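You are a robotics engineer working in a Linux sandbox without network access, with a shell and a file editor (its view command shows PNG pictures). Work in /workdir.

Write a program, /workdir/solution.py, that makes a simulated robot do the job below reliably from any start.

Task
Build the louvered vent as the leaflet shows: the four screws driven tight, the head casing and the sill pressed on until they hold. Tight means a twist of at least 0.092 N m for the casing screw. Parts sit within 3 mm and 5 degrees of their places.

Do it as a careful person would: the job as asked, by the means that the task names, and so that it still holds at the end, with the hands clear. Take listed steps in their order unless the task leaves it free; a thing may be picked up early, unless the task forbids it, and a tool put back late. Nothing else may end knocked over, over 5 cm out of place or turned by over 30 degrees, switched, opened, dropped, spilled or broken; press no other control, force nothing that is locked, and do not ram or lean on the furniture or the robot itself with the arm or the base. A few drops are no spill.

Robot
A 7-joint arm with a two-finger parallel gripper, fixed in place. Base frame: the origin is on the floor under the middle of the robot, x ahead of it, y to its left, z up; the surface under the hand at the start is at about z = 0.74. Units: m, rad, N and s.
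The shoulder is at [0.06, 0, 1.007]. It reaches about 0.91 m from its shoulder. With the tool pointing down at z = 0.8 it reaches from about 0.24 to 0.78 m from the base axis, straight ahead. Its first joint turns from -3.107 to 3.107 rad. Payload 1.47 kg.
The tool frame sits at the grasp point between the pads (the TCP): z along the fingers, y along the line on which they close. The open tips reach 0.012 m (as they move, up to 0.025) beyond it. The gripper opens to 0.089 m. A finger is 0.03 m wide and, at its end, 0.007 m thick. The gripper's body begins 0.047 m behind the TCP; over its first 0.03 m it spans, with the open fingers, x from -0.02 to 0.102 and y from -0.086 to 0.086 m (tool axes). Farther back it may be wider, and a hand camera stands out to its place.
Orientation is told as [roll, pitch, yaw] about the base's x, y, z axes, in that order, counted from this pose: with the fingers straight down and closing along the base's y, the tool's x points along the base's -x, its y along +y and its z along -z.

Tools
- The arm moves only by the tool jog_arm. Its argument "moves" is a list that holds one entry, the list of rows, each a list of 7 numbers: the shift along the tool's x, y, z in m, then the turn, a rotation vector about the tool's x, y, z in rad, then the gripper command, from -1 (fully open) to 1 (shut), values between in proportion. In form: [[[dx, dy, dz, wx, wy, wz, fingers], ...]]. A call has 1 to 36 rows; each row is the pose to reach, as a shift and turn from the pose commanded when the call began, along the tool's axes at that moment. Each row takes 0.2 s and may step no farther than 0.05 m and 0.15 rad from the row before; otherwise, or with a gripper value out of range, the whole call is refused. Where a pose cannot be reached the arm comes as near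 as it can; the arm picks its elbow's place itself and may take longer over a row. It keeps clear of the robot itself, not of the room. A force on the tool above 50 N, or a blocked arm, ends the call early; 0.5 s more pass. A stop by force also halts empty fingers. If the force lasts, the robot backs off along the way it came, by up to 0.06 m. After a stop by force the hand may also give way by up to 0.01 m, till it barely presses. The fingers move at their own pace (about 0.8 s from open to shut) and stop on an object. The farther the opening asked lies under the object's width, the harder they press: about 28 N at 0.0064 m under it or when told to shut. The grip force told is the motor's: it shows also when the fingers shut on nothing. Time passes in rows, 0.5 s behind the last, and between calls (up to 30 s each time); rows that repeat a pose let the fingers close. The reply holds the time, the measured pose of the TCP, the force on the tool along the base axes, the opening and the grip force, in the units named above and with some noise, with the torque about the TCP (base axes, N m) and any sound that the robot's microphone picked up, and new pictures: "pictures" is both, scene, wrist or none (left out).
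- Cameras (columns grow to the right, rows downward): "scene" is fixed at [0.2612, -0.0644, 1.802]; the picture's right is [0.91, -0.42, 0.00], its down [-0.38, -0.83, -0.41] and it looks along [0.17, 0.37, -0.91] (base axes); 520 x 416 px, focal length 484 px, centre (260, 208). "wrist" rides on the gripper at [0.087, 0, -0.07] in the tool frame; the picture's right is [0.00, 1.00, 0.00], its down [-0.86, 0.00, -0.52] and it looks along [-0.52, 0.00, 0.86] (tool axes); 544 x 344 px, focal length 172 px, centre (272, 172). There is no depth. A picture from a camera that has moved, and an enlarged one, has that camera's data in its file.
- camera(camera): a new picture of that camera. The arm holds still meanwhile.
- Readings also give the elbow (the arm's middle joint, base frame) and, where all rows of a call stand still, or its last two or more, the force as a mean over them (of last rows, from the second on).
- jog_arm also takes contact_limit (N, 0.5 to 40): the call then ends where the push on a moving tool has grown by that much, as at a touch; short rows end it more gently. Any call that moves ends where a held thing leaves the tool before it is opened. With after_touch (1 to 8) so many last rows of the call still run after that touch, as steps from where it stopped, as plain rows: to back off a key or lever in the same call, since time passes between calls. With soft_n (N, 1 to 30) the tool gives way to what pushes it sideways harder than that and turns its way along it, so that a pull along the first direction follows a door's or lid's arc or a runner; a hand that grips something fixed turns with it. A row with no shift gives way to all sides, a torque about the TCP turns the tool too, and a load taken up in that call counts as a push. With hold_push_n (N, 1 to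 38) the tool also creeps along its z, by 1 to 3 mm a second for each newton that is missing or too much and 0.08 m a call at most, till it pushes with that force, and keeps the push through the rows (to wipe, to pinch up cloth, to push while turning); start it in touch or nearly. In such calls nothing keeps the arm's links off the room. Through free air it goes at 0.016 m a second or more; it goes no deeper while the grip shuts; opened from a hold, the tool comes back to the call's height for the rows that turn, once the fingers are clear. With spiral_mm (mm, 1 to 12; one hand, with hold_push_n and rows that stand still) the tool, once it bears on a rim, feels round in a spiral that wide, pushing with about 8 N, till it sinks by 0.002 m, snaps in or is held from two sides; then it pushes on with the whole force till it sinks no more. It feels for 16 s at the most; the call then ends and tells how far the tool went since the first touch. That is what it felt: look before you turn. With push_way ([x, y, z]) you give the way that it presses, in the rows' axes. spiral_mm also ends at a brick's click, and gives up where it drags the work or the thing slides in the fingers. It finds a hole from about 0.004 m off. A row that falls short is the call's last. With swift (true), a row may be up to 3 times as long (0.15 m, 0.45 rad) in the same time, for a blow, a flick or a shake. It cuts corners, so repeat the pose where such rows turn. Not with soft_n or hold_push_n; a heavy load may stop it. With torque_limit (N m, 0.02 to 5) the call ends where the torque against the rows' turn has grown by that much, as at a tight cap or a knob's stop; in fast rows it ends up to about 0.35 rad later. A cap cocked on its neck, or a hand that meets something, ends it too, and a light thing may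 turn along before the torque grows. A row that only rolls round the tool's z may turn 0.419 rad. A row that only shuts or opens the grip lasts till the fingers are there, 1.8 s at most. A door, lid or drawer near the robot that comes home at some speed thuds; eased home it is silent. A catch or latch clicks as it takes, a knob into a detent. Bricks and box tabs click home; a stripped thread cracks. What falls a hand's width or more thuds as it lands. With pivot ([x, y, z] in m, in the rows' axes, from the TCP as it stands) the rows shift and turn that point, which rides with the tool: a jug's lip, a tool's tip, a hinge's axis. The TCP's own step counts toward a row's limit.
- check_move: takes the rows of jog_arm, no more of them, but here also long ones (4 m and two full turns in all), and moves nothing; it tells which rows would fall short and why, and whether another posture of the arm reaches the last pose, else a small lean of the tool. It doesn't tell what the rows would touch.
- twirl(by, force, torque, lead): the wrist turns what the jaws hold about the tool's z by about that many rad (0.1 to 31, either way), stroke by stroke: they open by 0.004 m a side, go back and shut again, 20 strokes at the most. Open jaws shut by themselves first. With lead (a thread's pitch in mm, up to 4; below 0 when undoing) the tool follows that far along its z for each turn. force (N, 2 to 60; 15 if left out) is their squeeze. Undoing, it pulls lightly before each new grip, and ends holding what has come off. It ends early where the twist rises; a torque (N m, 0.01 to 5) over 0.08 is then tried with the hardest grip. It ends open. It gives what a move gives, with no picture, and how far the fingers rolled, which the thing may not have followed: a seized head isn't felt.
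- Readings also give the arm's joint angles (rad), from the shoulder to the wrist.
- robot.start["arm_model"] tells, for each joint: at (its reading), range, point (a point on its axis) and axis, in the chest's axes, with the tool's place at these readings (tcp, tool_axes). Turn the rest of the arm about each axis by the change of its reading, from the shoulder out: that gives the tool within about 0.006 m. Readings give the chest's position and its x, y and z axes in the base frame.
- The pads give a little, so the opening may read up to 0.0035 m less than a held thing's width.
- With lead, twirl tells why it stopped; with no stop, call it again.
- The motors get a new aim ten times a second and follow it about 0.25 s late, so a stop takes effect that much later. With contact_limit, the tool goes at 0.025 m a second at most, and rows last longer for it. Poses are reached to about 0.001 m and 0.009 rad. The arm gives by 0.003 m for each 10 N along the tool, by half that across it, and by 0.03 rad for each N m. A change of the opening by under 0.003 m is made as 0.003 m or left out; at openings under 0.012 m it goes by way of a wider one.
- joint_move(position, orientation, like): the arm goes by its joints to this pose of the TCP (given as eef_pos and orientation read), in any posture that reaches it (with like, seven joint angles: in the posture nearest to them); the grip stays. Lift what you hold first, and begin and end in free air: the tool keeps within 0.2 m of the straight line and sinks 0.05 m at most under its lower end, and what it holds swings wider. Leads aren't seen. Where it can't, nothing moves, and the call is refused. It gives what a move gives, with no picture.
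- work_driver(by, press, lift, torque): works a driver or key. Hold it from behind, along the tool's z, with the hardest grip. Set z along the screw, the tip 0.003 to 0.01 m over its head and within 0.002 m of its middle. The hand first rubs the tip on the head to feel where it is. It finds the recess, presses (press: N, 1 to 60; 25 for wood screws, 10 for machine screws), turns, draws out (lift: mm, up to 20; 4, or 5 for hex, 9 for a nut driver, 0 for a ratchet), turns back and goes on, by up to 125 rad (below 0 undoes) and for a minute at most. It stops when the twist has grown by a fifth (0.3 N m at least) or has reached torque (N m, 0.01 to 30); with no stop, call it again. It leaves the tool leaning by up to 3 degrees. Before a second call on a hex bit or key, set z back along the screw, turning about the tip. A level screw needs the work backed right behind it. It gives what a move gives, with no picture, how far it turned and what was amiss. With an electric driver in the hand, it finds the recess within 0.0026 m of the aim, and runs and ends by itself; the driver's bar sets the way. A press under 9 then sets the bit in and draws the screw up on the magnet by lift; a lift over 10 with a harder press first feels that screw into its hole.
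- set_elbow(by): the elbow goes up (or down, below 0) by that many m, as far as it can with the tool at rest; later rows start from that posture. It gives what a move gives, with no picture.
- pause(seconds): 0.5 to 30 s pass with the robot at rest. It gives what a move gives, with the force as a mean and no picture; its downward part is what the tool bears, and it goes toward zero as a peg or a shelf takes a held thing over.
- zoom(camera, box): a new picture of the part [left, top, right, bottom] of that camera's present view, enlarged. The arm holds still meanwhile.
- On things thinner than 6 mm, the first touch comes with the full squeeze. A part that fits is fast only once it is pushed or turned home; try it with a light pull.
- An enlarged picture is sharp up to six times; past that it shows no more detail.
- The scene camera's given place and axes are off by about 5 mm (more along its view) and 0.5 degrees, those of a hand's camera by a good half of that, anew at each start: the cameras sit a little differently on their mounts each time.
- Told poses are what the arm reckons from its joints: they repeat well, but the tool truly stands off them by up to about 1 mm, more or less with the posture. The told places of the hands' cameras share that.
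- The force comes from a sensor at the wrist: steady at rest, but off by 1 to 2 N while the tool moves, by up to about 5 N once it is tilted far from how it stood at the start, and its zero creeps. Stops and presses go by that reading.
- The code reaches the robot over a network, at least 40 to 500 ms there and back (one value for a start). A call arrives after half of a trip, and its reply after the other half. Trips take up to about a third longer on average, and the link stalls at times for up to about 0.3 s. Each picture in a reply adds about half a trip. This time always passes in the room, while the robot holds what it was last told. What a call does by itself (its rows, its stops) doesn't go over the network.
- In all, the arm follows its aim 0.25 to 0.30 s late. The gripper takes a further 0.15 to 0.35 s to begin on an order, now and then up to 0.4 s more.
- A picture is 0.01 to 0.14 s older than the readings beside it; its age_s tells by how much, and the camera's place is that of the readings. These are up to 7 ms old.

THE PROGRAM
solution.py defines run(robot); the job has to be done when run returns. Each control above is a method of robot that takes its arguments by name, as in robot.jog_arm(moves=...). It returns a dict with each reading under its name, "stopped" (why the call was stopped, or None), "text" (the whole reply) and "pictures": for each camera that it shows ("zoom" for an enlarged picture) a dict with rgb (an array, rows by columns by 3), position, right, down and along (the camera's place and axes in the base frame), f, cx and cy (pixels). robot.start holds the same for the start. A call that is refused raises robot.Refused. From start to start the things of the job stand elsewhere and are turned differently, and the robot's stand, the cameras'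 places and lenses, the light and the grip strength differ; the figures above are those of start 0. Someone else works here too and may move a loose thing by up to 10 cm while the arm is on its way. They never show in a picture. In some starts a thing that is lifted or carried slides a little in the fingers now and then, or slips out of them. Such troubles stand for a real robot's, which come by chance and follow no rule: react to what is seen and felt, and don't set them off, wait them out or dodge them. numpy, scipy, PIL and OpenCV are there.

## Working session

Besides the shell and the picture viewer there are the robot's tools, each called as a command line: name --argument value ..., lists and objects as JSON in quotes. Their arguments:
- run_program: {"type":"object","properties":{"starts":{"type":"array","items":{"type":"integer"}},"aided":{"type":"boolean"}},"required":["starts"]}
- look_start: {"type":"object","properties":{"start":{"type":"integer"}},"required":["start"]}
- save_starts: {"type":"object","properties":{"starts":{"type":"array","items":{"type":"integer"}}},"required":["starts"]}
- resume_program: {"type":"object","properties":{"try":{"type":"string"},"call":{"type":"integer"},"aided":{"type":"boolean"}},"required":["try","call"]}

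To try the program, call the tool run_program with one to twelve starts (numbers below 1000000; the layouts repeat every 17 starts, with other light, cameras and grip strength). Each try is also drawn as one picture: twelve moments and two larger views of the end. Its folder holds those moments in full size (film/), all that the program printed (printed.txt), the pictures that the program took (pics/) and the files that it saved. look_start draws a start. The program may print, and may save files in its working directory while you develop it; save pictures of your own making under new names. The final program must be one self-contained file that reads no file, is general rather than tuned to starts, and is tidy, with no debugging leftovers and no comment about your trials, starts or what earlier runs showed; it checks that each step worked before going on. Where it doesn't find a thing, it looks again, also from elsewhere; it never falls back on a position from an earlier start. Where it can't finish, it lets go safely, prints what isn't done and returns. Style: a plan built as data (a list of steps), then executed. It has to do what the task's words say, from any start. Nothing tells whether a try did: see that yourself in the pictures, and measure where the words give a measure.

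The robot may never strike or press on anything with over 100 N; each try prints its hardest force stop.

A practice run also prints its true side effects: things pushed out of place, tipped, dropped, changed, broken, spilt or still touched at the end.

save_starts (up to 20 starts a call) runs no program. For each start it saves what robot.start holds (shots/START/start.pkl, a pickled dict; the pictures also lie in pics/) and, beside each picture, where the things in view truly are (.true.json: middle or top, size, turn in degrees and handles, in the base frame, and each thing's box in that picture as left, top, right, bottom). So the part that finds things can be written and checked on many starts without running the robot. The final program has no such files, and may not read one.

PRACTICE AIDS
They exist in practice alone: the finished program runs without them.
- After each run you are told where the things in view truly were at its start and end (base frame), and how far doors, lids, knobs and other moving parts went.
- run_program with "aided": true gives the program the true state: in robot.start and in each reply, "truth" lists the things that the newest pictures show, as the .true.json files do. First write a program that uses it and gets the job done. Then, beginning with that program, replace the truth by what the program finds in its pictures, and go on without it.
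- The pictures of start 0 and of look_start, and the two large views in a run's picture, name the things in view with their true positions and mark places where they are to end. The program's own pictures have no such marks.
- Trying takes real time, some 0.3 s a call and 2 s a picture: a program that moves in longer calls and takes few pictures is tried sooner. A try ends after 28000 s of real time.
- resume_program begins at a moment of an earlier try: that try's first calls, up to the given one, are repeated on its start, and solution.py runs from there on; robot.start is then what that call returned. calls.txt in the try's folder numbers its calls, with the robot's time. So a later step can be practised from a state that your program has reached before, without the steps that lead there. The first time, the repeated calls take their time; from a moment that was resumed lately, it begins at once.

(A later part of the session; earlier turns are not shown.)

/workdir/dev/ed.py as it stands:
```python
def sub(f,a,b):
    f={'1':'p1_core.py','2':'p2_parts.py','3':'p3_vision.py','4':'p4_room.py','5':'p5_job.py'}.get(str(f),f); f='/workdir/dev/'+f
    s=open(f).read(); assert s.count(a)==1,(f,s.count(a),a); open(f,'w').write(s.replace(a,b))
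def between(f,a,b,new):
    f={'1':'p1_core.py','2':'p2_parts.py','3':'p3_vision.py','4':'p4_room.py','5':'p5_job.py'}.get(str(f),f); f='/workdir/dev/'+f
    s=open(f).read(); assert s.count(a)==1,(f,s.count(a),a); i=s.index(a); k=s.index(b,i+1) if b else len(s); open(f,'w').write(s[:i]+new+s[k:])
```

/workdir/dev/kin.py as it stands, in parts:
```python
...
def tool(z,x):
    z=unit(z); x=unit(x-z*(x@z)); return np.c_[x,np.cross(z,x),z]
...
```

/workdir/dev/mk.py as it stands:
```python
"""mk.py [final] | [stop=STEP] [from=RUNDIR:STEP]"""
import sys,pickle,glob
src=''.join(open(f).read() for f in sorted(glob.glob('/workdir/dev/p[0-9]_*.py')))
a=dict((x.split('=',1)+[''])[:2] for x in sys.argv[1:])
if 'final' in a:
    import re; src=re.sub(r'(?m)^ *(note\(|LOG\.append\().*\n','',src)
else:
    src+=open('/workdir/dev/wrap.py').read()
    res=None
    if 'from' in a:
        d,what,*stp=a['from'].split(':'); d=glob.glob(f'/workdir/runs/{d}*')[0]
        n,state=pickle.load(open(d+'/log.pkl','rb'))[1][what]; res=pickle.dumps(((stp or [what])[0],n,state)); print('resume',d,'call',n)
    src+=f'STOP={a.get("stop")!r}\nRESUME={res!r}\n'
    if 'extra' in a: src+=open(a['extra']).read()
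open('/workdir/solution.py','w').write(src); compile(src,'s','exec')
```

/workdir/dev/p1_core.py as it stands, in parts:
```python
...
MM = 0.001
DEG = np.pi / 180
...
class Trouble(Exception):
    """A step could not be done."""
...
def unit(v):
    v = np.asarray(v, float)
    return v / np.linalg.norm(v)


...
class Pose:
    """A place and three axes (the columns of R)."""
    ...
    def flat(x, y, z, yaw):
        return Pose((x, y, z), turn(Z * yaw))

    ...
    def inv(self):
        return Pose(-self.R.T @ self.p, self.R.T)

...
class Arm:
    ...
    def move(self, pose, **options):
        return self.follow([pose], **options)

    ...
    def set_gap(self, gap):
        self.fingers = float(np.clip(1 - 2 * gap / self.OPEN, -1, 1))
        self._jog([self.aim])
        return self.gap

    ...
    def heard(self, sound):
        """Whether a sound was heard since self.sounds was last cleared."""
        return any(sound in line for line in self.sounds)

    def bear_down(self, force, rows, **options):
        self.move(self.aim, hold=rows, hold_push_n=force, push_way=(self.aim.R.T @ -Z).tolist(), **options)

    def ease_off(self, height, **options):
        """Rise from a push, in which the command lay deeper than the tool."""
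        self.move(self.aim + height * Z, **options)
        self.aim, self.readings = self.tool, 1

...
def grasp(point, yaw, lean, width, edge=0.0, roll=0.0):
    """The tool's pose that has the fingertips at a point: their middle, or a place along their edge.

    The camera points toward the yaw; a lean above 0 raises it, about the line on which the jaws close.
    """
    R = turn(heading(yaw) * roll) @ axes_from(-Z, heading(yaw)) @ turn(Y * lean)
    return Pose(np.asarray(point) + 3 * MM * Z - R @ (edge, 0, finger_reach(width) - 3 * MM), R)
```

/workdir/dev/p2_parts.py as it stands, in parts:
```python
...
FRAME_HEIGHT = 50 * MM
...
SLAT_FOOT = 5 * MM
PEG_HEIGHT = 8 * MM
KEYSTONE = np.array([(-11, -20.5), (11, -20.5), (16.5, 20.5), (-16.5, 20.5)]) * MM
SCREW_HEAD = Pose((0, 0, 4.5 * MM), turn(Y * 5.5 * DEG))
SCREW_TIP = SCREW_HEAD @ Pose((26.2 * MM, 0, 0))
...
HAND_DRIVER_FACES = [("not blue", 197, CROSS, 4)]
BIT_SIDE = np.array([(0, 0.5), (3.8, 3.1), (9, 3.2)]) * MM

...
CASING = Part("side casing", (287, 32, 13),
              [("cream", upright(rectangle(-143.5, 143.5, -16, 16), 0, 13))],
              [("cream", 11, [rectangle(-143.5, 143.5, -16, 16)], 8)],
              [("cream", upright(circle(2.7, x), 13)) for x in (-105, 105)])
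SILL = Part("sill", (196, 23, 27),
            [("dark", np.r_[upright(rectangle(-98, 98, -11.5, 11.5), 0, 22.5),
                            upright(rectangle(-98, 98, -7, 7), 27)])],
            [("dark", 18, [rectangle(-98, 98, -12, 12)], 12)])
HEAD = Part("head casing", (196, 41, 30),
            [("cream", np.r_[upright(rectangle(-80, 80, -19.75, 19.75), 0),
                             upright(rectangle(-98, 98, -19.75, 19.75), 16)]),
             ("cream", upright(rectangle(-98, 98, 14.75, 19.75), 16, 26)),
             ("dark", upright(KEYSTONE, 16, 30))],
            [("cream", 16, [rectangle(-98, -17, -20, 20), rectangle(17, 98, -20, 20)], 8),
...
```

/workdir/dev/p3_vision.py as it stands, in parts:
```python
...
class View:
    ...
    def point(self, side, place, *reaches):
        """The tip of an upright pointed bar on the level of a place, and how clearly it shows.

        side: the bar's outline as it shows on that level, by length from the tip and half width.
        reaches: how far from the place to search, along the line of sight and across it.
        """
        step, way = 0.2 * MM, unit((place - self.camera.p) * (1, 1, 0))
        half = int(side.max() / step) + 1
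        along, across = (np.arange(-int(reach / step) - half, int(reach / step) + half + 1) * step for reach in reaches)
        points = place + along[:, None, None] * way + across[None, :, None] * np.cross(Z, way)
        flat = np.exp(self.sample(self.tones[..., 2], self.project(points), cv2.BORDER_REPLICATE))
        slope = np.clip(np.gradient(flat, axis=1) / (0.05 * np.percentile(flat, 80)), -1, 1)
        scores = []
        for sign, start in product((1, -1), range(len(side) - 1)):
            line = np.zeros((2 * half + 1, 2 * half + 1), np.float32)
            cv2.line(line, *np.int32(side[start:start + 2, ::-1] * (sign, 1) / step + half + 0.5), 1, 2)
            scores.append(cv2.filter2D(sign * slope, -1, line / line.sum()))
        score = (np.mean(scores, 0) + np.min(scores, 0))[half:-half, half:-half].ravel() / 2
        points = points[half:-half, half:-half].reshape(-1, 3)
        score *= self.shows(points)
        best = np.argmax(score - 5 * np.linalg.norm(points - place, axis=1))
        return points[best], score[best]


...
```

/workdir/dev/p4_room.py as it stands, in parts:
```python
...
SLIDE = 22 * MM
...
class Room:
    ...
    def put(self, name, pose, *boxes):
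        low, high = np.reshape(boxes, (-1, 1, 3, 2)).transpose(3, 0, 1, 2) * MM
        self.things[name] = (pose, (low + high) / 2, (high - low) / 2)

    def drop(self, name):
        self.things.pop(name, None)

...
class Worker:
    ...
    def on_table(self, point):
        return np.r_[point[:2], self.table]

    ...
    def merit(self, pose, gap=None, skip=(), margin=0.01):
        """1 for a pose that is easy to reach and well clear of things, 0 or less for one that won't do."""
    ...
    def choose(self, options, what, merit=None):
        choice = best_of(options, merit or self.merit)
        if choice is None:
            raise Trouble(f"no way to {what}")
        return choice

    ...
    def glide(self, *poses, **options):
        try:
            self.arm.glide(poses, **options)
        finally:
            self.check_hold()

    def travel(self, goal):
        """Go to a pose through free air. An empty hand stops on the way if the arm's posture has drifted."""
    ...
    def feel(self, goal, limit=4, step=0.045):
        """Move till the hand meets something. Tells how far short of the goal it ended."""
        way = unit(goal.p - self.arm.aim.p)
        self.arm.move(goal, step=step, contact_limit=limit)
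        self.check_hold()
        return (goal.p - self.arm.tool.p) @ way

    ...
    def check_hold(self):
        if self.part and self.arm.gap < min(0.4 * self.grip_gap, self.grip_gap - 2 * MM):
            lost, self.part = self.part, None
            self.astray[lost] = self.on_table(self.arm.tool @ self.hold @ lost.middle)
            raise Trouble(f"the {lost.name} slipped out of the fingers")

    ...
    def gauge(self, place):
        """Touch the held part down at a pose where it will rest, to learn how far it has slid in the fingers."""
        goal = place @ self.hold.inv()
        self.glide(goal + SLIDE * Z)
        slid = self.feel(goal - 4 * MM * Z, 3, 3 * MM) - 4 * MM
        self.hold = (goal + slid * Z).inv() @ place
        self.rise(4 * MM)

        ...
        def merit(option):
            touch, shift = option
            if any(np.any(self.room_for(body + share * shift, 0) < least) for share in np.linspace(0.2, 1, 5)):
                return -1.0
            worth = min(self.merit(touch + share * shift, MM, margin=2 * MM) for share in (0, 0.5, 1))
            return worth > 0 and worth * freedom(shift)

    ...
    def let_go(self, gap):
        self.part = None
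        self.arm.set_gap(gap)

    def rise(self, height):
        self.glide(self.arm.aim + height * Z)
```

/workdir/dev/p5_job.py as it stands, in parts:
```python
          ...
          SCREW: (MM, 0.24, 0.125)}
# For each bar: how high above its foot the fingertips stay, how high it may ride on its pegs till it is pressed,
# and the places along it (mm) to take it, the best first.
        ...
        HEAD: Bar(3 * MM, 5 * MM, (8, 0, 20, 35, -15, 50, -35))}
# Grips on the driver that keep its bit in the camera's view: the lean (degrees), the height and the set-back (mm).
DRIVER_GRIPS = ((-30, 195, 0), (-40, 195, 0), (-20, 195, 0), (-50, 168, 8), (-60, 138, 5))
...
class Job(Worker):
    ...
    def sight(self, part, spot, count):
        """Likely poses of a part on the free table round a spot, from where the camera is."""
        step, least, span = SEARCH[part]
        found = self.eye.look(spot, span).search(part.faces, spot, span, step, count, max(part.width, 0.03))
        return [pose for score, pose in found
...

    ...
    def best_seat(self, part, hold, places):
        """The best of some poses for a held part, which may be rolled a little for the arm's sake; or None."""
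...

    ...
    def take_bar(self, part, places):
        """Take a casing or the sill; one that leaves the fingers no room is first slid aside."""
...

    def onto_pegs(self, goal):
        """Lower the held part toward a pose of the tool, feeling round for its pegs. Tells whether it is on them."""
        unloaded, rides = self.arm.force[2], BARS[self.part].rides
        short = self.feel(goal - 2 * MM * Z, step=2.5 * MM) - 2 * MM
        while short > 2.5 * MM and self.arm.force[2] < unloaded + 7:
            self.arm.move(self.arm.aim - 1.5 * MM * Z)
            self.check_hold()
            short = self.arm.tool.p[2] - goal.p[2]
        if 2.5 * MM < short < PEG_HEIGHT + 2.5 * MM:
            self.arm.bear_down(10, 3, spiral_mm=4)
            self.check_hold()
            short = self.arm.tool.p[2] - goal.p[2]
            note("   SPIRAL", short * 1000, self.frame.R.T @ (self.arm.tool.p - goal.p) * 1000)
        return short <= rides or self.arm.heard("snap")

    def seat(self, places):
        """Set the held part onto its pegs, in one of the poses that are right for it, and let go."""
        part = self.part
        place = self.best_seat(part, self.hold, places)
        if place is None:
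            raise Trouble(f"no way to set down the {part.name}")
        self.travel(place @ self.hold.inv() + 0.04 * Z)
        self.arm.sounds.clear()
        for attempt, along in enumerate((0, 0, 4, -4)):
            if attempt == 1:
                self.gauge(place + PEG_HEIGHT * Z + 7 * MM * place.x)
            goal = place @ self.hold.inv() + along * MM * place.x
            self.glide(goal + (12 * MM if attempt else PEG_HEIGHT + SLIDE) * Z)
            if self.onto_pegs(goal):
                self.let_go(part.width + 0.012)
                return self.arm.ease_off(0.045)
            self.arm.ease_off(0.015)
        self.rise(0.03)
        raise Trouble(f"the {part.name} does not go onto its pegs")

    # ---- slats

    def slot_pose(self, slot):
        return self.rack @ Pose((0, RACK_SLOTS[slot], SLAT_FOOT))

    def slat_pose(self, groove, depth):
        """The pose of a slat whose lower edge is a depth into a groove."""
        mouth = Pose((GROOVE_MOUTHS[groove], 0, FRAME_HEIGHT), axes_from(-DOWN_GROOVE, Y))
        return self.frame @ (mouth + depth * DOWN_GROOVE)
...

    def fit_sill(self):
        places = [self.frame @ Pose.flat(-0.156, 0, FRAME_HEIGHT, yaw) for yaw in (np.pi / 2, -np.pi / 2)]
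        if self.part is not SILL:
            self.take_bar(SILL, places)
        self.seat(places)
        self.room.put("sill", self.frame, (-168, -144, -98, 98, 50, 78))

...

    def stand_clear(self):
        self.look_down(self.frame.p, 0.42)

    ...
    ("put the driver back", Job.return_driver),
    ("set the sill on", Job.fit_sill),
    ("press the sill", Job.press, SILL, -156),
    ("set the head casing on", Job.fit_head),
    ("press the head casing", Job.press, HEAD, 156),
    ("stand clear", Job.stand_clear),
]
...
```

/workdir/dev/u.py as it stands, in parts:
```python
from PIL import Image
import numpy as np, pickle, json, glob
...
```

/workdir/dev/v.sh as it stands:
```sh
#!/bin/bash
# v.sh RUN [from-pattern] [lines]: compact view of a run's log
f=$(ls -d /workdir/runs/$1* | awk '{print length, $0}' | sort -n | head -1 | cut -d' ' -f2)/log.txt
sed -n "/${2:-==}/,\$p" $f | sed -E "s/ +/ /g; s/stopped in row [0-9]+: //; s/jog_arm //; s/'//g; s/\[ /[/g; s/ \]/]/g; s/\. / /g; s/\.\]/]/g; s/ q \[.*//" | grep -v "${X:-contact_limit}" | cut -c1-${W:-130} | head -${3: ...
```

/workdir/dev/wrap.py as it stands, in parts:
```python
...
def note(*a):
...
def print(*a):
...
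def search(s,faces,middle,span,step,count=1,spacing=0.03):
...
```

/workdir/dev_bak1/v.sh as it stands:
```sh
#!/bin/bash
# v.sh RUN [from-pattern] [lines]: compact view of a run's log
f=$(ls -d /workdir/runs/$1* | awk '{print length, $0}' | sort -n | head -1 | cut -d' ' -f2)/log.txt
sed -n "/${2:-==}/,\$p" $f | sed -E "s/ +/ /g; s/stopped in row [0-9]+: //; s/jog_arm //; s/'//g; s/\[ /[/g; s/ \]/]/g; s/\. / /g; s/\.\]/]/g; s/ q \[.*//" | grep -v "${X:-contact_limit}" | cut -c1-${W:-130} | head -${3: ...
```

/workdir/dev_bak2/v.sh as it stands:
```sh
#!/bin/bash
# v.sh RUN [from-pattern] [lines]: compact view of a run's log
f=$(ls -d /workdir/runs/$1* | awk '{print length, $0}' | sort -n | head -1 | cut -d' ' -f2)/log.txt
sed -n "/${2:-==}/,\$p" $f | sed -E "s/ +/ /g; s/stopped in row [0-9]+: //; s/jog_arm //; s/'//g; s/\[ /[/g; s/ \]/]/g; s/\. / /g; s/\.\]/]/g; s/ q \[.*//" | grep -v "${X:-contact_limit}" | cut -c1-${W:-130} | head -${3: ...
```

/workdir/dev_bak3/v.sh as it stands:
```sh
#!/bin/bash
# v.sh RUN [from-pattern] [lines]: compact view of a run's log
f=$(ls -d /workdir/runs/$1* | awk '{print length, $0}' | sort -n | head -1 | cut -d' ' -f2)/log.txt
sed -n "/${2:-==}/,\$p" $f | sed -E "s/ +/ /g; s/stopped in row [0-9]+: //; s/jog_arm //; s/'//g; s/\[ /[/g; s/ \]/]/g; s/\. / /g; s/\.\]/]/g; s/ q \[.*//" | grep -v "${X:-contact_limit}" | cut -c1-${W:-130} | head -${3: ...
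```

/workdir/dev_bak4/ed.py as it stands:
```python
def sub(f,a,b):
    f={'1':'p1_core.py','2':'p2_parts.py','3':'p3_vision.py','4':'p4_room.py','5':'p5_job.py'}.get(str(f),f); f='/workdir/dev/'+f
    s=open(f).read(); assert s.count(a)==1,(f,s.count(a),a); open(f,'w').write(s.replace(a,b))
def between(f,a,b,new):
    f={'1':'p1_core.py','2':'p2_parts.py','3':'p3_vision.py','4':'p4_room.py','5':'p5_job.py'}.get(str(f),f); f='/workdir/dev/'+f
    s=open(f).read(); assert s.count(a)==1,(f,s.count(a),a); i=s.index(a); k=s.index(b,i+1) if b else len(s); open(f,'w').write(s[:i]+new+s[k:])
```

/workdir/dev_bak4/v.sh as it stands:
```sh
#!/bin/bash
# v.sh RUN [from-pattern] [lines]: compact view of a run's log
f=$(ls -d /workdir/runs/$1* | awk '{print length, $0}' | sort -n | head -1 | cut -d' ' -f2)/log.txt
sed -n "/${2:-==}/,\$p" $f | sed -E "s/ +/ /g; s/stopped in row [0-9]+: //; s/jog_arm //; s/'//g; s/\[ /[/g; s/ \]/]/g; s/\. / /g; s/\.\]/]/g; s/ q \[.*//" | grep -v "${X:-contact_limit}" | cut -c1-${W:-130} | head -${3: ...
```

```bash
cd /workdir/dev; cat > t_seat.py <<'E'
import re,glob,numpy as np
np.set_printoptions(precision=1,suppress=True)
for step,end in (('far side casing','check the far'),('near side casing','check the near'),('set the sill','press the sill'),('set the head','press the head')):
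    out=[];first=[]
    for d in sorted(glob.glob('/workdir/runs/05[68]_*')+glob.glob('/workdir/runs/06[16]_*')):
        try:t=open(d+'/log.txt').read()
        except: continue
        m=re.search('== '+step+'(.*?)== '+end,t,re.S)
        if not m: continue
        s=m.group(1); s=s[s.rindex('shut '):]
        f=re.search(r'feel short (\S+)',s); first.append(float(f.group(1))-2)
        for a in re.findall(r'SPIRAL (\S+) \[(.*?)\]',s): out.append([float(x) for x in a[1].split()])
    out=np.array(out); print(step,len(first),'first',np.sort(np.round(first)).astype(int).tolist())
    if len(out): print('  spiral',len(out),'mean',out.mean(0),'sd',out.std(0)); print('  u',np.sort(out[:,0]),'\n  z',np.sort(out[:,2]))
E
python3 t_seat.py; S=0.6 python3 lg.py 5 066_start53 466 493 511 531 533
```

```text
far side casing 38 first [0, 0, 0, 0, 0, 0, 0, 0, 0, 0, 0, 0, 0, 0, 0, 0, 0, 0, 1, 1, 1, 1, 2, 3, 6, 6, 6, 6, 6, 7, 7, 7, 7, 7, 7, 8, 8, 11]
  spiral 5 mean [ 0.  -1.2  0.6] sd [1.2 0.7 0.5]
  u [-2.  -0.6  0.7  0.9  1.1] 
  z [-0.1  0.3  0.4  1.1  1.3]
near side casing 38 first [0, 0, 0, 0, 0, 0, 0, 0, 0, 0, 0, 0, 0, 1, 1, 1, 1, 1, 3, 4, 6, 6, 6, 6, 6, 7, 7, 7, 7, 7, 7, 7, 8, 8, 8, 8, 8, 8]
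  spiral 7 mean [-0.1 -0.7  0.4] sd [1.2 0.8 0.5]
  u [-2.8 -0.3  0.   0.4  0.4  0.9  1. ] 
  z [-0.1  0.1  0.2  0.2  0.3  1.   1.4]
set the sill 32 first [-2, 1, 1, 2, 2, 2, 2, 4, 6, 6, 6, 6, 7, 7, 7, 7, 7, 7, 7, 7, 7, 7, 7, 8, 8, 8, 8, 8, 8, 8, 9, 15]
  spiral 15 mean [ 0.9 -1.1  1.3] sd [0.7 1.5 1.2]
  u [-0.5  0.1  0.2  0.4  0.6  0.8  0.8  0.9  0.9  1.1  1.4  1.5  1.5  1.9
  2.2] 
  z [-2.3  0.4  0.5  1.   1.1  1.2  1.3  1.3  1.5  1.6  1.6  1.9  1.9  1.9
  3.9]
set the head 31 first [1, 2, 2, 5, 6, 6, 7, 7, 7, 7, 7, 7, 7, 8, 10, 12, 12, 13, 13, 13, 13, 13, 13, 13, 13, 13, 13, 13, 13, 14, 14]
  spiral 17 mean [ 1.  -0.6  0.3] sd [0.9 1.  1.9]
  u [-0.3 -0.2 -0.1  0.   0.4  0.7  0.8  1.   1.   1.1  1.2  1.3  1.4  1.5
  1.5  2.   3.2] 
  z [-3.5 -3.  -2.9 -1.8 -0.8  0.5  0.7  1.1  1.3  1.3  1.4  1.6  1.6  1.6
  1.7  2.1  2.4]
```

View /workdir/pics/a.png

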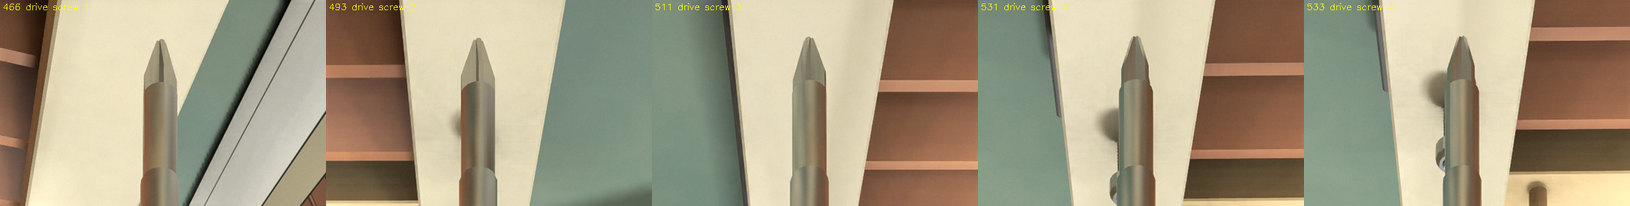

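```bash
cd /workdir/dev; sed -n '/def hole/,/^    def point/p' p3_vision.py; cat > e_.py <<'E'
from ed import *
sub(2,"BIT_SIDE = np.array([(0, 0.5), (3.8, 3.1), (9, 3.2)]) * MM","BIT_SIDE = np.array([(0, 0.5), (7.1, 3), (15, 3)]) * MM")
sub(3,'''        side: the bar's outline as it shows on that level, by length from the tip and half width.
''','''        side: the bar's outline, by height above the tip and half width.
''')
sub(3,'''        step, way = 0.2 * MM, unit((place - self.camera.p) * (1, 1, 0))
        half = int(side.max() / step) + 1
''','''        sight = place - self.camera.p
        step, way = 0.2 * MM, unit(sight * (1, 1, 0))
        side = side * (sight @ way, -sight[2]) / (-sight[2] - side[:, :1])
        half = int(side.max() / step) + 1
''')
between(5,"# For each bar: how high","# Grips on the driver",'''# For each bar: how high above its foot the fingertips stay, whether it snaps on, and the places along it (mm)
# to take it, the best first.
Bar = namedtuple("Bar", "depth snaps offsets")
BARS = {CASING: Bar(MM, False, (15, 25, 5, 40, 60)),
        SILL: Bar(10 * MM, True, (10, 20, 0, 35, -15, 50, -35, 65, -50, -65)),
        HEAD: Bar(3 * MM, True, (8, 0, 20, 35, -15, 50, -35))}
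''')
between(5,"    def onto_pegs(self, goal):","    # ---- slats",'''    def onto_pegs(self, goal):
        """Lower the held part toward a pose of the tool, feeling round for its pegs. Tells whether it is on them."""
        unloaded = self.arm.force[2]
        short = self.feel(goal - 2 * MM * Z, step=2.5 * MM) - 2 * MM
        while short > 2.5 * MM and self.arm.force[2] < unloaded + 7:
            self.arm.move(self.arm.aim - 1.5 * MM * Z)
            self.check_hold()
            short = self.arm.tool.p[2] - goal.p[2]
        if 2.5 * MM < short < PEG_HEIGHT + 2.5 * MM:
            self.arm.bear_down(10, 3, spiral_mm=4)
            self.check_hold()
            short = self.arm.tool.p[2] - goal.p[2]
            note("   SPIRAL", short * 1000, self.frame.R.T @ (self.arm.tool.p - goal.p) * 1000)
        if not BARS[self.part].snaps:
            return short <= 2.5 * MM
        return self.arm.heard("snap") or short <= 5 * MM and (self.tries > 3 or self.push_home(24, 30))

    def push_home(self, *pushes):
        """Push down, harder each time, till a snap has been heard. Tells whether it has."""
        for push in pushes:
            self.arm.bear_down(push, 4)
            if self.arm.heard("snap"):
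                return True
        return False

    def seat(self, places):
        """Set the held part onto its pegs, in one of the poses that are right for it, and let go."""
        part = self.part
        place = self.best_seat(part, self.hold, places)
        if place is None:
            raise Trouble(f"no way to set down the {part.name}")
        self.travel(place @ self.hold.inv() + 0.04 * Z)
        self.arm.sounds.clear()
        for attempt, along in enumerate((0, 0, 4, -4)):
            if attempt == 1:
                outward = unit((place.p - self.frame.p) * (1, 1, 0))
                self.gauge(place + PEG_HEIGHT * Z + 7 * MM * place.x + 3 * MM * outward)
            goal = place @ self.hold.inv() + along * MM * place.x
            self.glide(goal + (15 * MM if attempt else PEG_HEIGHT + SLIDE) * Z)
            if self.onto_pegs(goal):
                self.arm.move(self.arm.aim + max(0, self.arm.force[2] - 6) / 3 * MM * Z)
                self.let_go(part.width + 0.012)
                return self.arm.ease_off(0.045)
            self.arm.ease_off(0.02)
        self.rise(0.03)
        raise Trouble(f"the {part.name} does not go onto its pegs")

''')
between(5,"    def fit_sill(self):","    def stand_clear(self):",'''    def fit_end(self, part, u, yaws):
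        """Set the sill or the head casing on its pegs, at a place along the frame, and press it home."""
        places = [self.frame @ Pose.flat(u * MM, 0, FRAME_HEIGHT, yaw * DEG) for yaw in yaws]
        if part.name not in self.room.things:
            if self.part is not part:
                self.take_bar(part, places)
            self.seat(places)
            self.room.put(part.name, places[0], part.box)
        top = self.frame @ (np.copysign(END_PEGS, u), 0, FRAME_HEIGHT + part.height)
        options = [(abs(swing) / 10, grasp(top, self.frame.yaw + np.pi / 2 + swing, 0, 0))
                   for swing in np.arange(-3, 4) * np.pi / 6]
        goal = self.choose(options, f"press the {part.name}", lambda pose: self.merit(pose, MM, ["frame", part.name]))
        self.arm.set_gap(0)
        self.travel(goal + 0.01 * Z)
        there = self.feel(goal - 8 * MM * Z, step=2 * MM) > 2 * MM
        home = there and self.push_home(24, 28, 32, 36)
        note("press", there, home, self.arm.tool.p[2] - goal.p[2])
        self.arm.ease_off(0.04)
        if not there:
            self.room.drop(part.name)
            self.astray[part] = self.on_table(top + 0.05 * unit(top - self.frame.p))
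            raise Trouble(f"the {part.name} is not on the frame")
        if not home:
            raise Trouble(f"the {part.name} did not snap home")

''')
sub(5,'''    ("set the sill on", Job.fit_sill),
    ("press the sill", Job.press, SILL, -156),
    ("set the head casing on", Job.fit_head),
    ("press the head casing", Job.press, HEAD, 156),
''','''    ("sill", Job.fit_end, SILL, -156, (90, -90)),
    ("head casing", Job.fit_end, HEAD, 165.2, (-90,)),
''')
sub(2,"PEG_HEIGHT = 8 * MM\n","PEG_HEIGHT = 8 * MM\nEND_PEGS = 156 * MM\n")
E
python3 e_.py; python3 mk.py "from=066_start61:set the sill on:sill"
```

```text
    def hole(self, place, diameter, reach):
        """The pixel of a dark round hole in a level face, near a place; None if there is none."""
        step, radius = diameter / 24, 12
        flat, points = self.flatten(np.exp(self.tones[..., 2]), place, reach + diameter, step)
        ticks = np.arange(-2 * radius, 2 * radius + 1)
        apart = np.hypot(ticks[None], ticks[:, None])
        inner, outer = apart < 0.75 * radius, (apart > 1.2 * radius) & (apart < 1.6 * radius)
        rim = cv2.erode(cv2.blur(flat, (5, 5)), np.uint8(outer))
        contrast = rim - cv2.filter2D(flat, -1, np.float32(inner / inner.sum()))
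        contrast = contrast[2 * radius:-2 * radius, 2 * radius:-2 * radius]
        row, column = np.unravel_index(contrast.argmax(), contrast.shape)
        window = np.s_[row:row + len(ticks), column:column + len(ticks)]
        bright, dark = np.median(flat[window][outer]), np.median(flat[window][inner])
        if contrast.max() < 0.2 * bright or dark > 0.65 * bright:
            return None
        weight = np.clip(2 * (bright - flat[window]) / (bright - dark) - 0.5, 0, 1) * (apart < 1.4 * radius)
        if not 0.6 < weight.sum() / (np.pi * radius ** 2) < 1.35:
            return None
        return self.project(np.tensordot(weight, points[window], 2) / weight.sum())

    def point(self, side, place, *reaches):
resume /workdir/runs/066_start61 call 534
```

```bash
cd /workdir/dev; sed -i 's/or dark > 0.65 \* bright/or dark >= 0.65 * bright/' p3_vision.py; python3 mk.py "from=066_start61:set the sill on:sill"
```

```text
resume /workdir/runs/066_start61 call 534
```

resume_program --try "066_start61" --call 534

```text
start 61: the program ran to its end; ended at 1293 s after 225 calls; force stops 0; side effects: none; picture: runs/067_start61/film.png
truly, at the start (base frame, m): louver slat middle [0.126, 0.479, 0.774], turned 45.0 degrees; louver slat middle [0.146, 0.499, 0.774], turned 45.0 degrees; louver slat middle [0.166, 0.519, 0.774], turned 45.0 degrees; louver slat middle [0.185, 0.539, 0.774], turned 45.0 degrees; louver slat middle [0.205, 0.559, 0.774], turned 45.0 degrees; louver slat middle [0.225, 0.578, 0.774], turned 45.0 degrees; louver slat middle [0.245, 0.598, 0.774], turned 45.0 degrees; louver slat middle [0.265, 0.618, 0.774], turned 45.0 degrees; louver slat middle [0.284, 0.638, 0.774], turned 45.0 degrees; side casing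 middle [0.333, 0.217, 0.746], turned -48.0 degrees; side casing middle [0.36, 0.293, 0.746], turned -39.0 degrees; head casing middle [0.551, 0.13, 0.755], turned -66.0 degrees; dark sill middle [0.629, 0.05, 0.753], turned -49.0 degrees; casing screw middle [0.609, 0.256, 0.743], turned 42.0 degrees; casing screw middle [0.541, -0.053, 0.743], turned -178.0 degrees; electric cross screwdriver middle [0.758, 0.249, 0.899], turned -65.0 degrees
truly, at the end (base frame, m): louver slat middle [0.384, 0.472, 0.767], turned -45.0 degrees; louver slat middle [0.543, 0.313, 0.767], turned -45.0 degrees; louver slat middle [0.523, 0.333, 0.767], turned -45.0 degrees; louver slat middle [0.504, 0.353, 0.767], turned -45.0 degrees; louver slat middle [0.483, 0.372, 0.767], turned -45.0 degrees; louver slat middle [0.464, 0.393, 0.767], turned -45.0 degrees; louver slat middle [0.444, 0.412, 0.767], turned -45.0 degrees; louver slat middle [0.424, 0.431, 0.767], turned -45.0 degrees; louver slat middle [0.405, 0.452, 0.767], turned -45.0 degrees; side casing middle [0.411, 0.34, 0.796], turned -45.0 degrees; side casing middle [0.516, 0.445, 0.796], turned -45.0 degrees; head casing middle [0.551, 0.13, 0.755], turned -66.0 degrees; dark sill middle [0.318, 0.467, 0.805], turned -83.0 degrees; casing screw middle [0.442, 0.519, 0.793], turned 2.0 degrees; casing screw middle [0.486, 0.266, 0.793], turned 14.0 degrees; casing screw middle [0.59, 0.37, 0.793], turned -105.0 degrees
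truly, parts that move: way bar (green end pushed in: it drives in; red: o slides from -5 (shut) to 5 (open) mm: 5 at the start, 5 to 5 on the way, 5 at the end
[587] sill: the sill does not go onto its pegs
[626] sill: the sill does not go onto its pegs
[670] sill: the sill does not go onto its pegs
[671] there is no room for the hand
[709] sill: the sill does not go onto its pegs
[745] sill: the sill did not snap home
[748] sill: the arm was stopped on its way: fell short
[751] sill: the arm was stopped on its way: stopped in row 2: the held thing left the tool; the 
[757] sill: the sill is not on the frame
[759] Not done: sill, head casing, stand clear
```

```bash
cd /workdir/dev; X="UNWIND\|search\|fit " W=150 ./v.sh 067_start61 "== sill" 50 | sed 's/stop: it sank.*one//'
```

```text
[534] == sill t None
[546] feel short 0.1 tcp [357.5 -175.7 34.7]
[547] shut sill True 22.8 tool z [0 0 -100]
[552] {contact_limit: 4} stop: touch [] F [0.2, 0.5, -1.4] M [0.04, -0.11, 0.01] gap 0.0228 z 0.8345
[552] feel short 9.6 tcp [-155.6 50 92.3]
[560] {hold_push_n: 10, spiral_mm: 4} stop: [] F [-6.1, -0.6, 7.2] M [0.06, -0.12, -1.09] gap 0.024 z 0.8302
[560] SPIRAL 3.3042628582333755 [-0.2 -1.1 3.3]
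[561] {hold_push_n: 24} stop: [] F [-10.4, -6.9, 23.2] M [-0.25, -0.08, -1.05] gap 0.024 z 0.83
[562] {hold_push_n: 30} stop: [] F [-11.6, -8.9, 30.0] M [-0.37, -0.17, -1.03] gap 0.0244 z 0.8297
[563] FOLLOW fell short
[565] {contact_limit: 3} stop: touch [] F [-0.3, 0.0, -1.7] M [0.03, -0.08, 0.0] gap 0.0228 z 0.8403
[565] feel short 9.6 tcp [-156.4 44.5 98.1]
[568] {contact_limit: 4} stop: touch [] F [-0.6, -0.9, -0.8] M [-0.02, 0.04, 0.02] gap 0.0228 z 0.8394
[568] feel short 9.0 tcp [-154.6 50.2 97.2]
[574] {hold_push_n: 24} stop: [] F [-5.2, -8.8, 21.4] M [-0.41, 0.02, -0.03] gap 0.0228 z 0.8302
[575] {hold_push_n: 30} stop: [] F [-9.1, -12.8, 30.2] M [-0.56, -0.07, -0.08] gap 0.0228 z 0.8301
[576] FOLLOW fell short
[578] {contact_limit: 4} stop: touch [] F [-0.1, -0.5, -0.6] M [0.08, -0.01, 0.02] gap 0.0228 z 0.8324
[578] feel short 2.0 tcp [-155.7 46.2 90.2]
[579] {hold_push_n: 24} stop: [] F [-1.7, -3.9, 21.9] M [-0.38, 0.31, 0.03] gap 0.0228 z 0.8315
[580] {hold_push_n: 30} stop: [] F [-3.6, -6.6, 30.9] M [-0.48, -0.14, -0.02] gap 0.0228 z 0.8301
[581] FOLLOW fell short
[583] {contact_limit: 4} stop: touch [] F [-0.3, -0.4, -1.2] M [0.06, -0.08, 0.01] gap 0.0228 z 0.8304
[583] feel short 0.1 tcp [-155.6 53.2 88.2]
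[584] {hold_push_n: 24} stop: [] F [-5.1, -7.3, 22.4] M [-0.28, -0.33, -0.15] gap 0.0228 z 0.8302
[585] {hold_push_n: 30} stop: [] F [-7.5, -10.9, 28.9] M [-0.43, -0.39, -0.15] gap 0.0228 z 0.8301
[586] FOLLOW fell short
[587] PRINT sill: the sill does not go onto its pegs
[591] feel short 0.2 tcp [-155.9 50.6 88.4]
[592] {hold_push_n: 24} stop: [] F [-6.0, -10.0, 22.7] M [-0.35, -0.25, -0.2] gap 0.0228 z 0.8301
[593] {hold_push_n: 30} stop: [] F [-7.7, -13.3, 30.3] M [-0.45, -0.34, -0.26] gap 0.0228 z 0.83
[594] FOLLOW fell short
[596] feel short -0.8 tcp [-158.6 43.3 93.4]
[599] {contact_limit: 4} stop: touch [] F [-0.2, -0.3, -0.9] M [0.07, -0.07, 0.01] gap 0.0228 z 0.8305
[599] feel short 4.9 tcp [-155.6 50 88.3]
[603] {hold_push_n: 10, spiral_mm: 4} stop: [] F [1.9, 1.4, 3.6] M [0.06, -0.03, 0.02] gap 0.0228 z 0.8303
[603] SPIRAL 2.6987004450538254 [-5.3 -0.8 2.7]
[604] {hold_push_n: 24} stop: [] F [-2.5, -6.1, 22.2] M [-0.21, 0.0, -0.01] gap 0.0232 z 0.8293
[605] {hold_push_n: 30} stop: [] F [-3.2, -6.6, 26.6] M [-0.15, -0.14, -0.06] gap 0.0228 z 0.8222
[606] FOLLOW fell short
[608] {contact_limit: 4} stop: touch [] F [-0.4, -0.8, -0.9] M [0.07, -0.07, 0.0] gap 0.0228 z 0.8307
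[608] feel short 5.1 tcp [-156.5 46.8 88.5]
[613] {hold_push_n: 10, spiral_mm: 4}  [] F [-0.6,
[613] SPIRAL -4.301299554946181 [-6.9 -1.1 -4.3]
[614] {hold_push_n: 24} stop: [] F [-3.0, -5.5, 21.6] M [-0.15, -0.14, -0.05] gap 0.0232 z 0.8215
[615] {hold_push_n: 30} stop: [] F [-4.5, -9.1, 29.1] M [-0.25, -0.27, -0.15] gap 0.0232 z 0.8198
[616] FOLLOW fell short
[618] {contact_limit: 4} stop: touch [] F [-0.1, -1.2, -0.8] M [0.11, -0.04, 0.0] gap 0.0228 z 0.8306
[618] feel short 5.1 tcp [-155 53.2 88.4]
[622] {hold_push_n: 10, spiral_mm: 4}  [] F [-0.3,
```

```bash
cd /workdir/dev; sed -n '1,48p;90,135p' p3_vision.py; sed -n '/^class Lookout/,/^class Eye/p' p3_vision.py
```

```text
# ---------------------------------------------------------------- pictures

def camera_of(picture):
    return Pose(picture["position"], np.column_stack([picture["right"], picture["down"], picture["along"]]))


def tones(rgb):
    red, green, blue = np.log(cv2.GaussianBlur(rgb.astype(np.float32), (0, 0), 0.7) + 4).transpose(2, 0, 1)
    return np.dstack([red - green, blue - green, green])


def table_tone(rgb):
    """The commonest tone among the greenish pixels."""
    pixels = tones(rgb).reshape(-1, 3)
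    pixels = pixels[(pixels[:, 0] < -0.02) & (pixels[:, 0] + pixels[:, 1] < -0.15) & (pixels[:, 2] > 3.8)]
    if len(pixels) < 2000:
        raise Trouble("the table is not in view")
    tone = np.median(pixels, 0)
    for _ in range(5):
        tone = np.median(pixels[np.linalg.norm(pixels[:, :2] - tone[:2], axis=1) < 0.06], 0)
    return tone


def nudge(pose, change):
    """A pose shifted along and turned about its own axes."""
    return pose @ Pose(change[:3], turn(change[3:]))


class View:
    """A picture, with the means to find things in it."""

    def __init__(self, picture, correction, table, hand=()):
        self.rgb, self.told = picture["rgb"], camera_of(picture)
        self.camera = self.told @ correction
        self.f, self.centre = picture["f"], np.array([picture["cx"], picture["cy"]]) - 0.5
        self.tones = tones(self.rgb) - np.float32(table)
        self.depth = np.full(self.rgb.shape[:2], 9.0, np.float32)
        self.open = np.zeros(self.rgb.shape[:2], np.float32)
        self.open[4:-4, 4:-4] = 1
        for corners in hand:
            cv2.fillConvexPoly(self.open, cv2.convexHull(np.int32(self.project(corners))), 0)

    def project(self, points, camera=None):
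        local = (camera or self.camera).local(points)
        return self.centre + self.f * local[..., :2] / np.maximum(local[..., 2:], 1e-3)

    def _flat_likeness(self, material, middle, span, step):
        """A likeness from above. "not ..." is anything but that material, "thin ..." its narrow stretches."""
        kind, _, name = material.rpartition(" ")
        flat = self.flatten(self.likeness(name), middle, span, step)[0]
        if kind == "thin":
            disc = cv2.getStructuringElement(cv2.MORPH_ELLIPSE, (2 * int(5 * MM / step) + 1,) * 2)
            return flat - cv2.morphologyEx(cv2.blur(flat, (3, 3)), cv2.MORPH_OPEN, disc)
        return -flat if kind == "not" else flat

    def search(self, faces, middle, span, step, count=1, spacing=0.03):
        """The best (score, pose) for a set of top faces that lie on the level of middle."""
        flats = [self._flat_likeness(material, middle + height * MM * Z, span, step)
                 for material, height, _, _ in faces]
        points = self.flatten(self.tones, middle, span, step)[1]
        radius = max(np.linalg.norm(np.vstack(outlines), axis=1).max() + margin * MM
                     for _, _, outlines, margin in faces)
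        half = int(radius / step) + 2
        best, best_yaw = np.full(flats[0].shape, -9.0), np.zeros(flats[0].shape)
        for yaw in np.linspace(0, 2 * np.pi, int(np.clip(3 * radius / step, 36, 120)), endpoint=False):
            score = 0
            for flat, (_, _, outlines, margin) in zip(flats, faces):
                inside = np.zeros((2 * half + 1, 2 * half + 1), np.uint8)
                for outline in outlines:
                    corners = outline @ turn(Z * yaw)[:2, :2].T / step + half
                    cv2.fillPoly(inside, [np.int32(corners * 16 + 0.5)], 1, shift=4)
                around = (cv2.distanceTransform(1 - inside, cv2.DIST_L2, 3) <= margin * MM / step) & (inside == 0)
                score = score + cv2.filter2D(flat, -1, np.float32(inside / inside.sum() - around / around.sum()),
                                             borderType=cv2.BORDER_CONSTANT) / len(faces)
            best_yaw[score > best] = yaw
            best = np.maximum(best, score)
        found = []
        for _ in range(count):
            cell = np.unravel_index(best.argmax(), best.shape)
            found.append((best[cell], Pose.flat(*points[cell], best_yaw[cell])))
            best[np.linalg.norm(points - points[cell], axis=-1) < spacing] = -9
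        return found

    def _outline(self, part, pose):
        """For each piece and hole: its material, points on its outline, and the way out of the material."""
        rims = [(*piece, 1) for piece in part.pieces] + [(*hole, -1) for hole in part.holes]
        pixels = [self.project(pose @ corners) for _, corners, _ in rims]
        hulls = [cv2.convexHull(np.float32(p), returnPoints=False).ravel() for p in pixels]
        for i, (material, corners, side) in enumerate(rims):
            points, normals = [], []
            for a, b in zip(hulls[i], np.roll(hulls[i], -1)):
                way = pixels[i][b] - pixels[i][a]
class Lookout:
    """Finds a bar-shaped part in any pose, from several views of it among known things."""

    WAYS = 8

    def __init__(self, views, part, room, alike):
        """alike: how the names of the known things of the part's colour begin."""
        self.views, self.part, self.maps = views, part, []
        for view in views:
            view.depth = room.depths(view, "")
            twins = cv2.dilate(np.uint8(room.depths(view, alike) < view.depth + MM), np.ones((5, 5), np.uint8))
            self.maps.append(self._evidence(view, twins))
            view.open *= 1 - twins
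        self.spots, self.axes, self.areas = [], [], []
        for axis in range(3):
            ticks = [np.linspace(-half, half, 3 + 2 * int(half / 0.007))[1::2] for half in part.half]
            ticks[axis] = [part.half[axis]]
            face = np.stack(np.meshgrid(*ticks), -1).reshape(-1, 3)
            self.spots += list(face)
            self.axes += [axis] * len(face)
            self.areas += [part.half.prod() / part.half[axis] / len(face)] * len(face)
        self.spots, self.areas = np.float32(self.spots), np.float32(self.areas) / sum(self.areas)
        rim = [(part.half * (np.roll((along, side, -side), axis)), np.eye(3)[axis]) for axis in range(3) for side in (1, -1)
               for along in np.linspace(-1, 1, 1 + 2 * int(part.half[axis] / 0.006))[1::2]]
        self.rim, self.runs = np.float32(rim).transpose(1, 0, 2)

    def _evidence(self, view, twins):
        """How much each pixel speaks for the part, and how near it is to an unexplained edge of each direction."""
        like = np.clip(3 * sum(view.likeness(material) for material, _ in self.part.pieces) - 0.3, 0, 1)
        bends = np.abs(cv2.Laplacian(1 / view.depth, -1))
        due = cv2.dilate(np.uint8(bends > 2e-3), np.ones((5, 5), np.uint8))
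        slopes = [np.int16(100 * cv2.Sobel(view.tones, -1, *order)) for order in ((1, 0), (0, 1))]
        edges = cv2.Canny(*slopes, 20, 40, L2gradient=True) > 0
        plain = 1 - cv2.dilate(np.uint8(edges), np.ones((7, 7), np.uint8))
        steps = cv2.dilate(np.uint8(bends > 0.05), np.ones((3, 3), np.uint8))
        gain = 2 * like - 2 + np.where(twins, steps * plain, 1)
        edges &= (due == 0) & (cv2.dilate(like, np.ones((5, 5), np.uint8)) > 0.5)
        across, down = (np.float32(slope) for slope in slopes)
        angle = np.arctan2((2 * across * down).sum(-1), (across ** 2 - down ** 2).sum(-1))
        near = []
        for way in range(self.WAYS):
            along = edges & (np.cos(angle - 2 * np.pi * way / self.WAYS) < -0.8)
            near.append(np.exp(-cv2.distanceTransform(np.uint8(~along), cv2.DIST_L2, 3) / 4) * view.open)
        return np.float32(gain * view.open), np.vstack(near)

    def scores(self, centres, turns):
        """How well each of many poses of the part's middle accounts for the pictures."""
        total = 0
        for view, (gain, near) in zip(self.views, self.maps):
            eye = np.einsum("pi,pij->pj", view.camera.p - centres, turns)
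            into = (view.camera.R.T @ turns).transpose(0, 2, 1)

            def shown(points):
                local = points * np.sign(eye)[:, None] @ into + view.camera.local(centres)[:, None]
                pixels = view.centre + view.f * local[..., :2] / local[..., 2:]
                return local, pixels, local[..., 2] < view.sample(view.depth, pixels) + 3 * MM

            local, pixels, seen = shown(self.spots)
            facing = np.abs(eye / np.linalg.norm(eye, axis=1, keepdims=True))[:, self.axes]
            total += (view.sample(gain, pixels) * seen * facing * (0.3 / local[..., 2]) ** 2) @ self.areas
            local, pixels, seen = shown(self.rim)
            runs = self.runs @ into
            runs = runs[..., :2] - runs[..., 2:] * local[..., :2] / local[..., 2:]
            ways = np.round(np.arctan2(runs[..., 1], runs[..., 0]) / np.pi * self.WAYS) % self.WAYS
            pixels[..., 1] += ways * len(gain)
            total += (view.sample(near, pixels) * seen * np.linalg.norm(runs, axis=-1)).mean(1)
        return total / len(self.views)

    def find(self, spot, span, barred, guesses=()):
        """The best pose within a span of a spot on the table, and its score. Some guesses are tried too.

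        barred tells at which of some places the part's middle cannot be.
        """
        random = np.random.default_rng()
        centres = spot + random.uniform((-span, -span, 0), (span, span, 0.09), (30000, 3))
        turns = Rotation.from_quat(random.normal(size=(30000, 4))).as_matrix()
        best = np.argsort(barred(centres) - self.scores(centres, turns))[:500]
        centres = np.array([*centres[best], *(pose @ self.part.middle for pose in guesses)])
        turns = np.array([*turns[best], *(pose.R for pose in guesses)])
        arms = np.linalg.norm(self.part.half * (1 - np.eye(3)), axis=1)
        for count, step in zip(np.geomspace(len(centres), 8, 45).astype(int), np.geomspace(0.015, 0.0005, 45)):
            change = random.normal(size=(len(centres), 16, 6)) * (random.random((len(centres), 16, 6)) < 0.6) * step
            change[:, 0] = 0
            spins = Rotation.from_rotvec(change[..., 3:].reshape(-1, 3) / arms).as_matrix().reshape(-1, 16, 3, 3)
            centres, turns = centres[:, None] + change[..., :3], turns[:, None] @ spins
            places = centres.reshape(-1, 3)
            scores = (self.scores(places, turns.reshape(-1, 3, 3)) - barred(places)).reshape(-1, 16)
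            rows = np.argsort(-scores.max(1))[:count]
            centres, turns = centres[rows, scores[rows].argmax(1)], turns[rows, scores[rows].argmax(1)]
        return Pose(centres[0], turns[0]) @ Pose(-self.part.middle), scores.max()


class Eye:
```

```bash
cd /workdir/dev; sed -n '1,59p' p2_parts.py | grep -v "^$" | cut -c1-150; sed -n '/^def fit_outline/,/^class Lookout/p' p3_vision.py
```

```text
# ---------------------------------------------------------------- the parts
# Each material's tone as it differs from the table's: log(red / green), log(blue / green) and
# log(green); then how far the hue and the brightness may stray.
MATERIALS = {
    "table": ((0.0, 0.0, -0.2), 0.055, 1.0),
    "pine": ((0.24, -0.13, 0.45), 0.07, 0.35),
    "cream": ((0.17, -0.02, 0.45), 0.06, 0.4),
    "dark": ((0.39, -0.13, -0.55), 0.11, 0.9),
    "slat": ((0.52, -0.2, -0.1), 0.11, 0.7),
    "steel": ((0.14, 0.1, -0.2), 0.07, 2.0),
    "orange": ((0.85, -0.55, -0.2), 0.33, 1.0),
    "blue": ((-0.35, 0.65, -0.5), 0.3, 1.0),
}
def rectangle(x0, x1, y0, y1):
    return np.array([(x0, y0), (x1, y0), (x1, y1), (x0, y1)]) * MM
def circle(radius, x=0, y=0):
    angles = np.linspace(0, 2 * np.pi, 16, endpoint=False)
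    return (np.c_[np.cos(angles), np.sin(angles)] * radius + (x, y)) * MM
def upright(outline, *heights):
    """The corners of an outline in x and y, set at some heights (mm)."""
    return np.array([(x, y, z * MM) for x, y in outline for z in heights])
def lengthwise(section, *places):
    """The corners of a section in y and z, set at some places along x (mm)."""
    return np.array([(x * MM, y, z) for y, z in section for x in places])
def rounded_box(half, radius, bottom, top):
    """The corners of a square bar with rounded edges (mm)."""
    angles = np.linspace(0, np.pi / 2, 4)
    rings = []
    for angle in angles:
        quarter = (np.c_[np.cos(angles), np.sin(angles)] * np.cos(angle) * radius + half - radius) * MM
        inset = radius * (1 - np.sin(angle))
        rings += [upright(quarter * signs, bottom + inset, top - inset)
                  for signs in ((1, 1), (-1, 1), (-1, -1), (1, -1))]
    return np.vstack(rings)
class Part:
    """A part in its own axes: x along it, z up, the origin under its middle.
    pieces: (material, corners) of convex pieces, whose outlines are fitted to pictures.
    holes: (material, rim) of holes in it.
    faces: (material, height, outlines, margin) of top faces, by which it is searched for.
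    """
    def __init__(self, name, size, pieces, faces=(), holes=()):
        self.name, self.pieces, self.faces, self.holes = name, pieces, faces, holes
def fit_outline(views, part, pose, play, reach):
    """Fit a part's outline, found within reach (m). play: how far it may be off in each of six ways.

    The outline may show a little swollen or shrunk. Gives the pose, and the share that was found
    of those stretches of the outline that tell the worst seen way.
    """
    play = np.array(play, float)
    free = np.flatnonzero(play)
    amounts, start = np.zeros(len(free) + 1), pose

    def posed(amounts):
        change = np.zeros(6)
        change[free] = amounts[:-1] * play[free]
        return nudge(start, change)

    def misses(amounts):
        trial = posed(amounts)
        pixels = np.vstack([view.project(trial @ points) for view, (points, *_) in found])
        return (((pixels - targets) * normals).sum(1) + 0.5 * amounts[-1]) * scale / slack

    for within in (reach, 0.7 * reach, 0.4 * reach, 0.2 * reach, 0):
        found = [(view, edges) for view in views for edges in view.edges(part, pose, within)]
        if not found:
            return start, 0.0
        _, normals, targets, scale, falls = map(np.concatenate, zip(*(edges for _, edges in found)))
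        slack = np.maximum(np.maximum(0.3 * within, 0.3 * MM), 0.7 * scale)
        weight = np.clip(falls / 0.3 - 0.3, 0, 1)
        amounts = least_squares(lambda a: np.r_[misses(a) * weight, a], amounts, loss="cauchy").x
        pose = posed(amounts)
    met = (np.abs(misses(amounts)) < 2.5) & (falls > 0.2)
    telling = [((misses(amounts + 0.01 * way) - misses(amounts)) / 0.01) ** 2 for way in np.eye(len(amounts))[:-1]]
    return pose, min(say @ met / (say.sum() + 1) for say in telling)


class Lookout:
```

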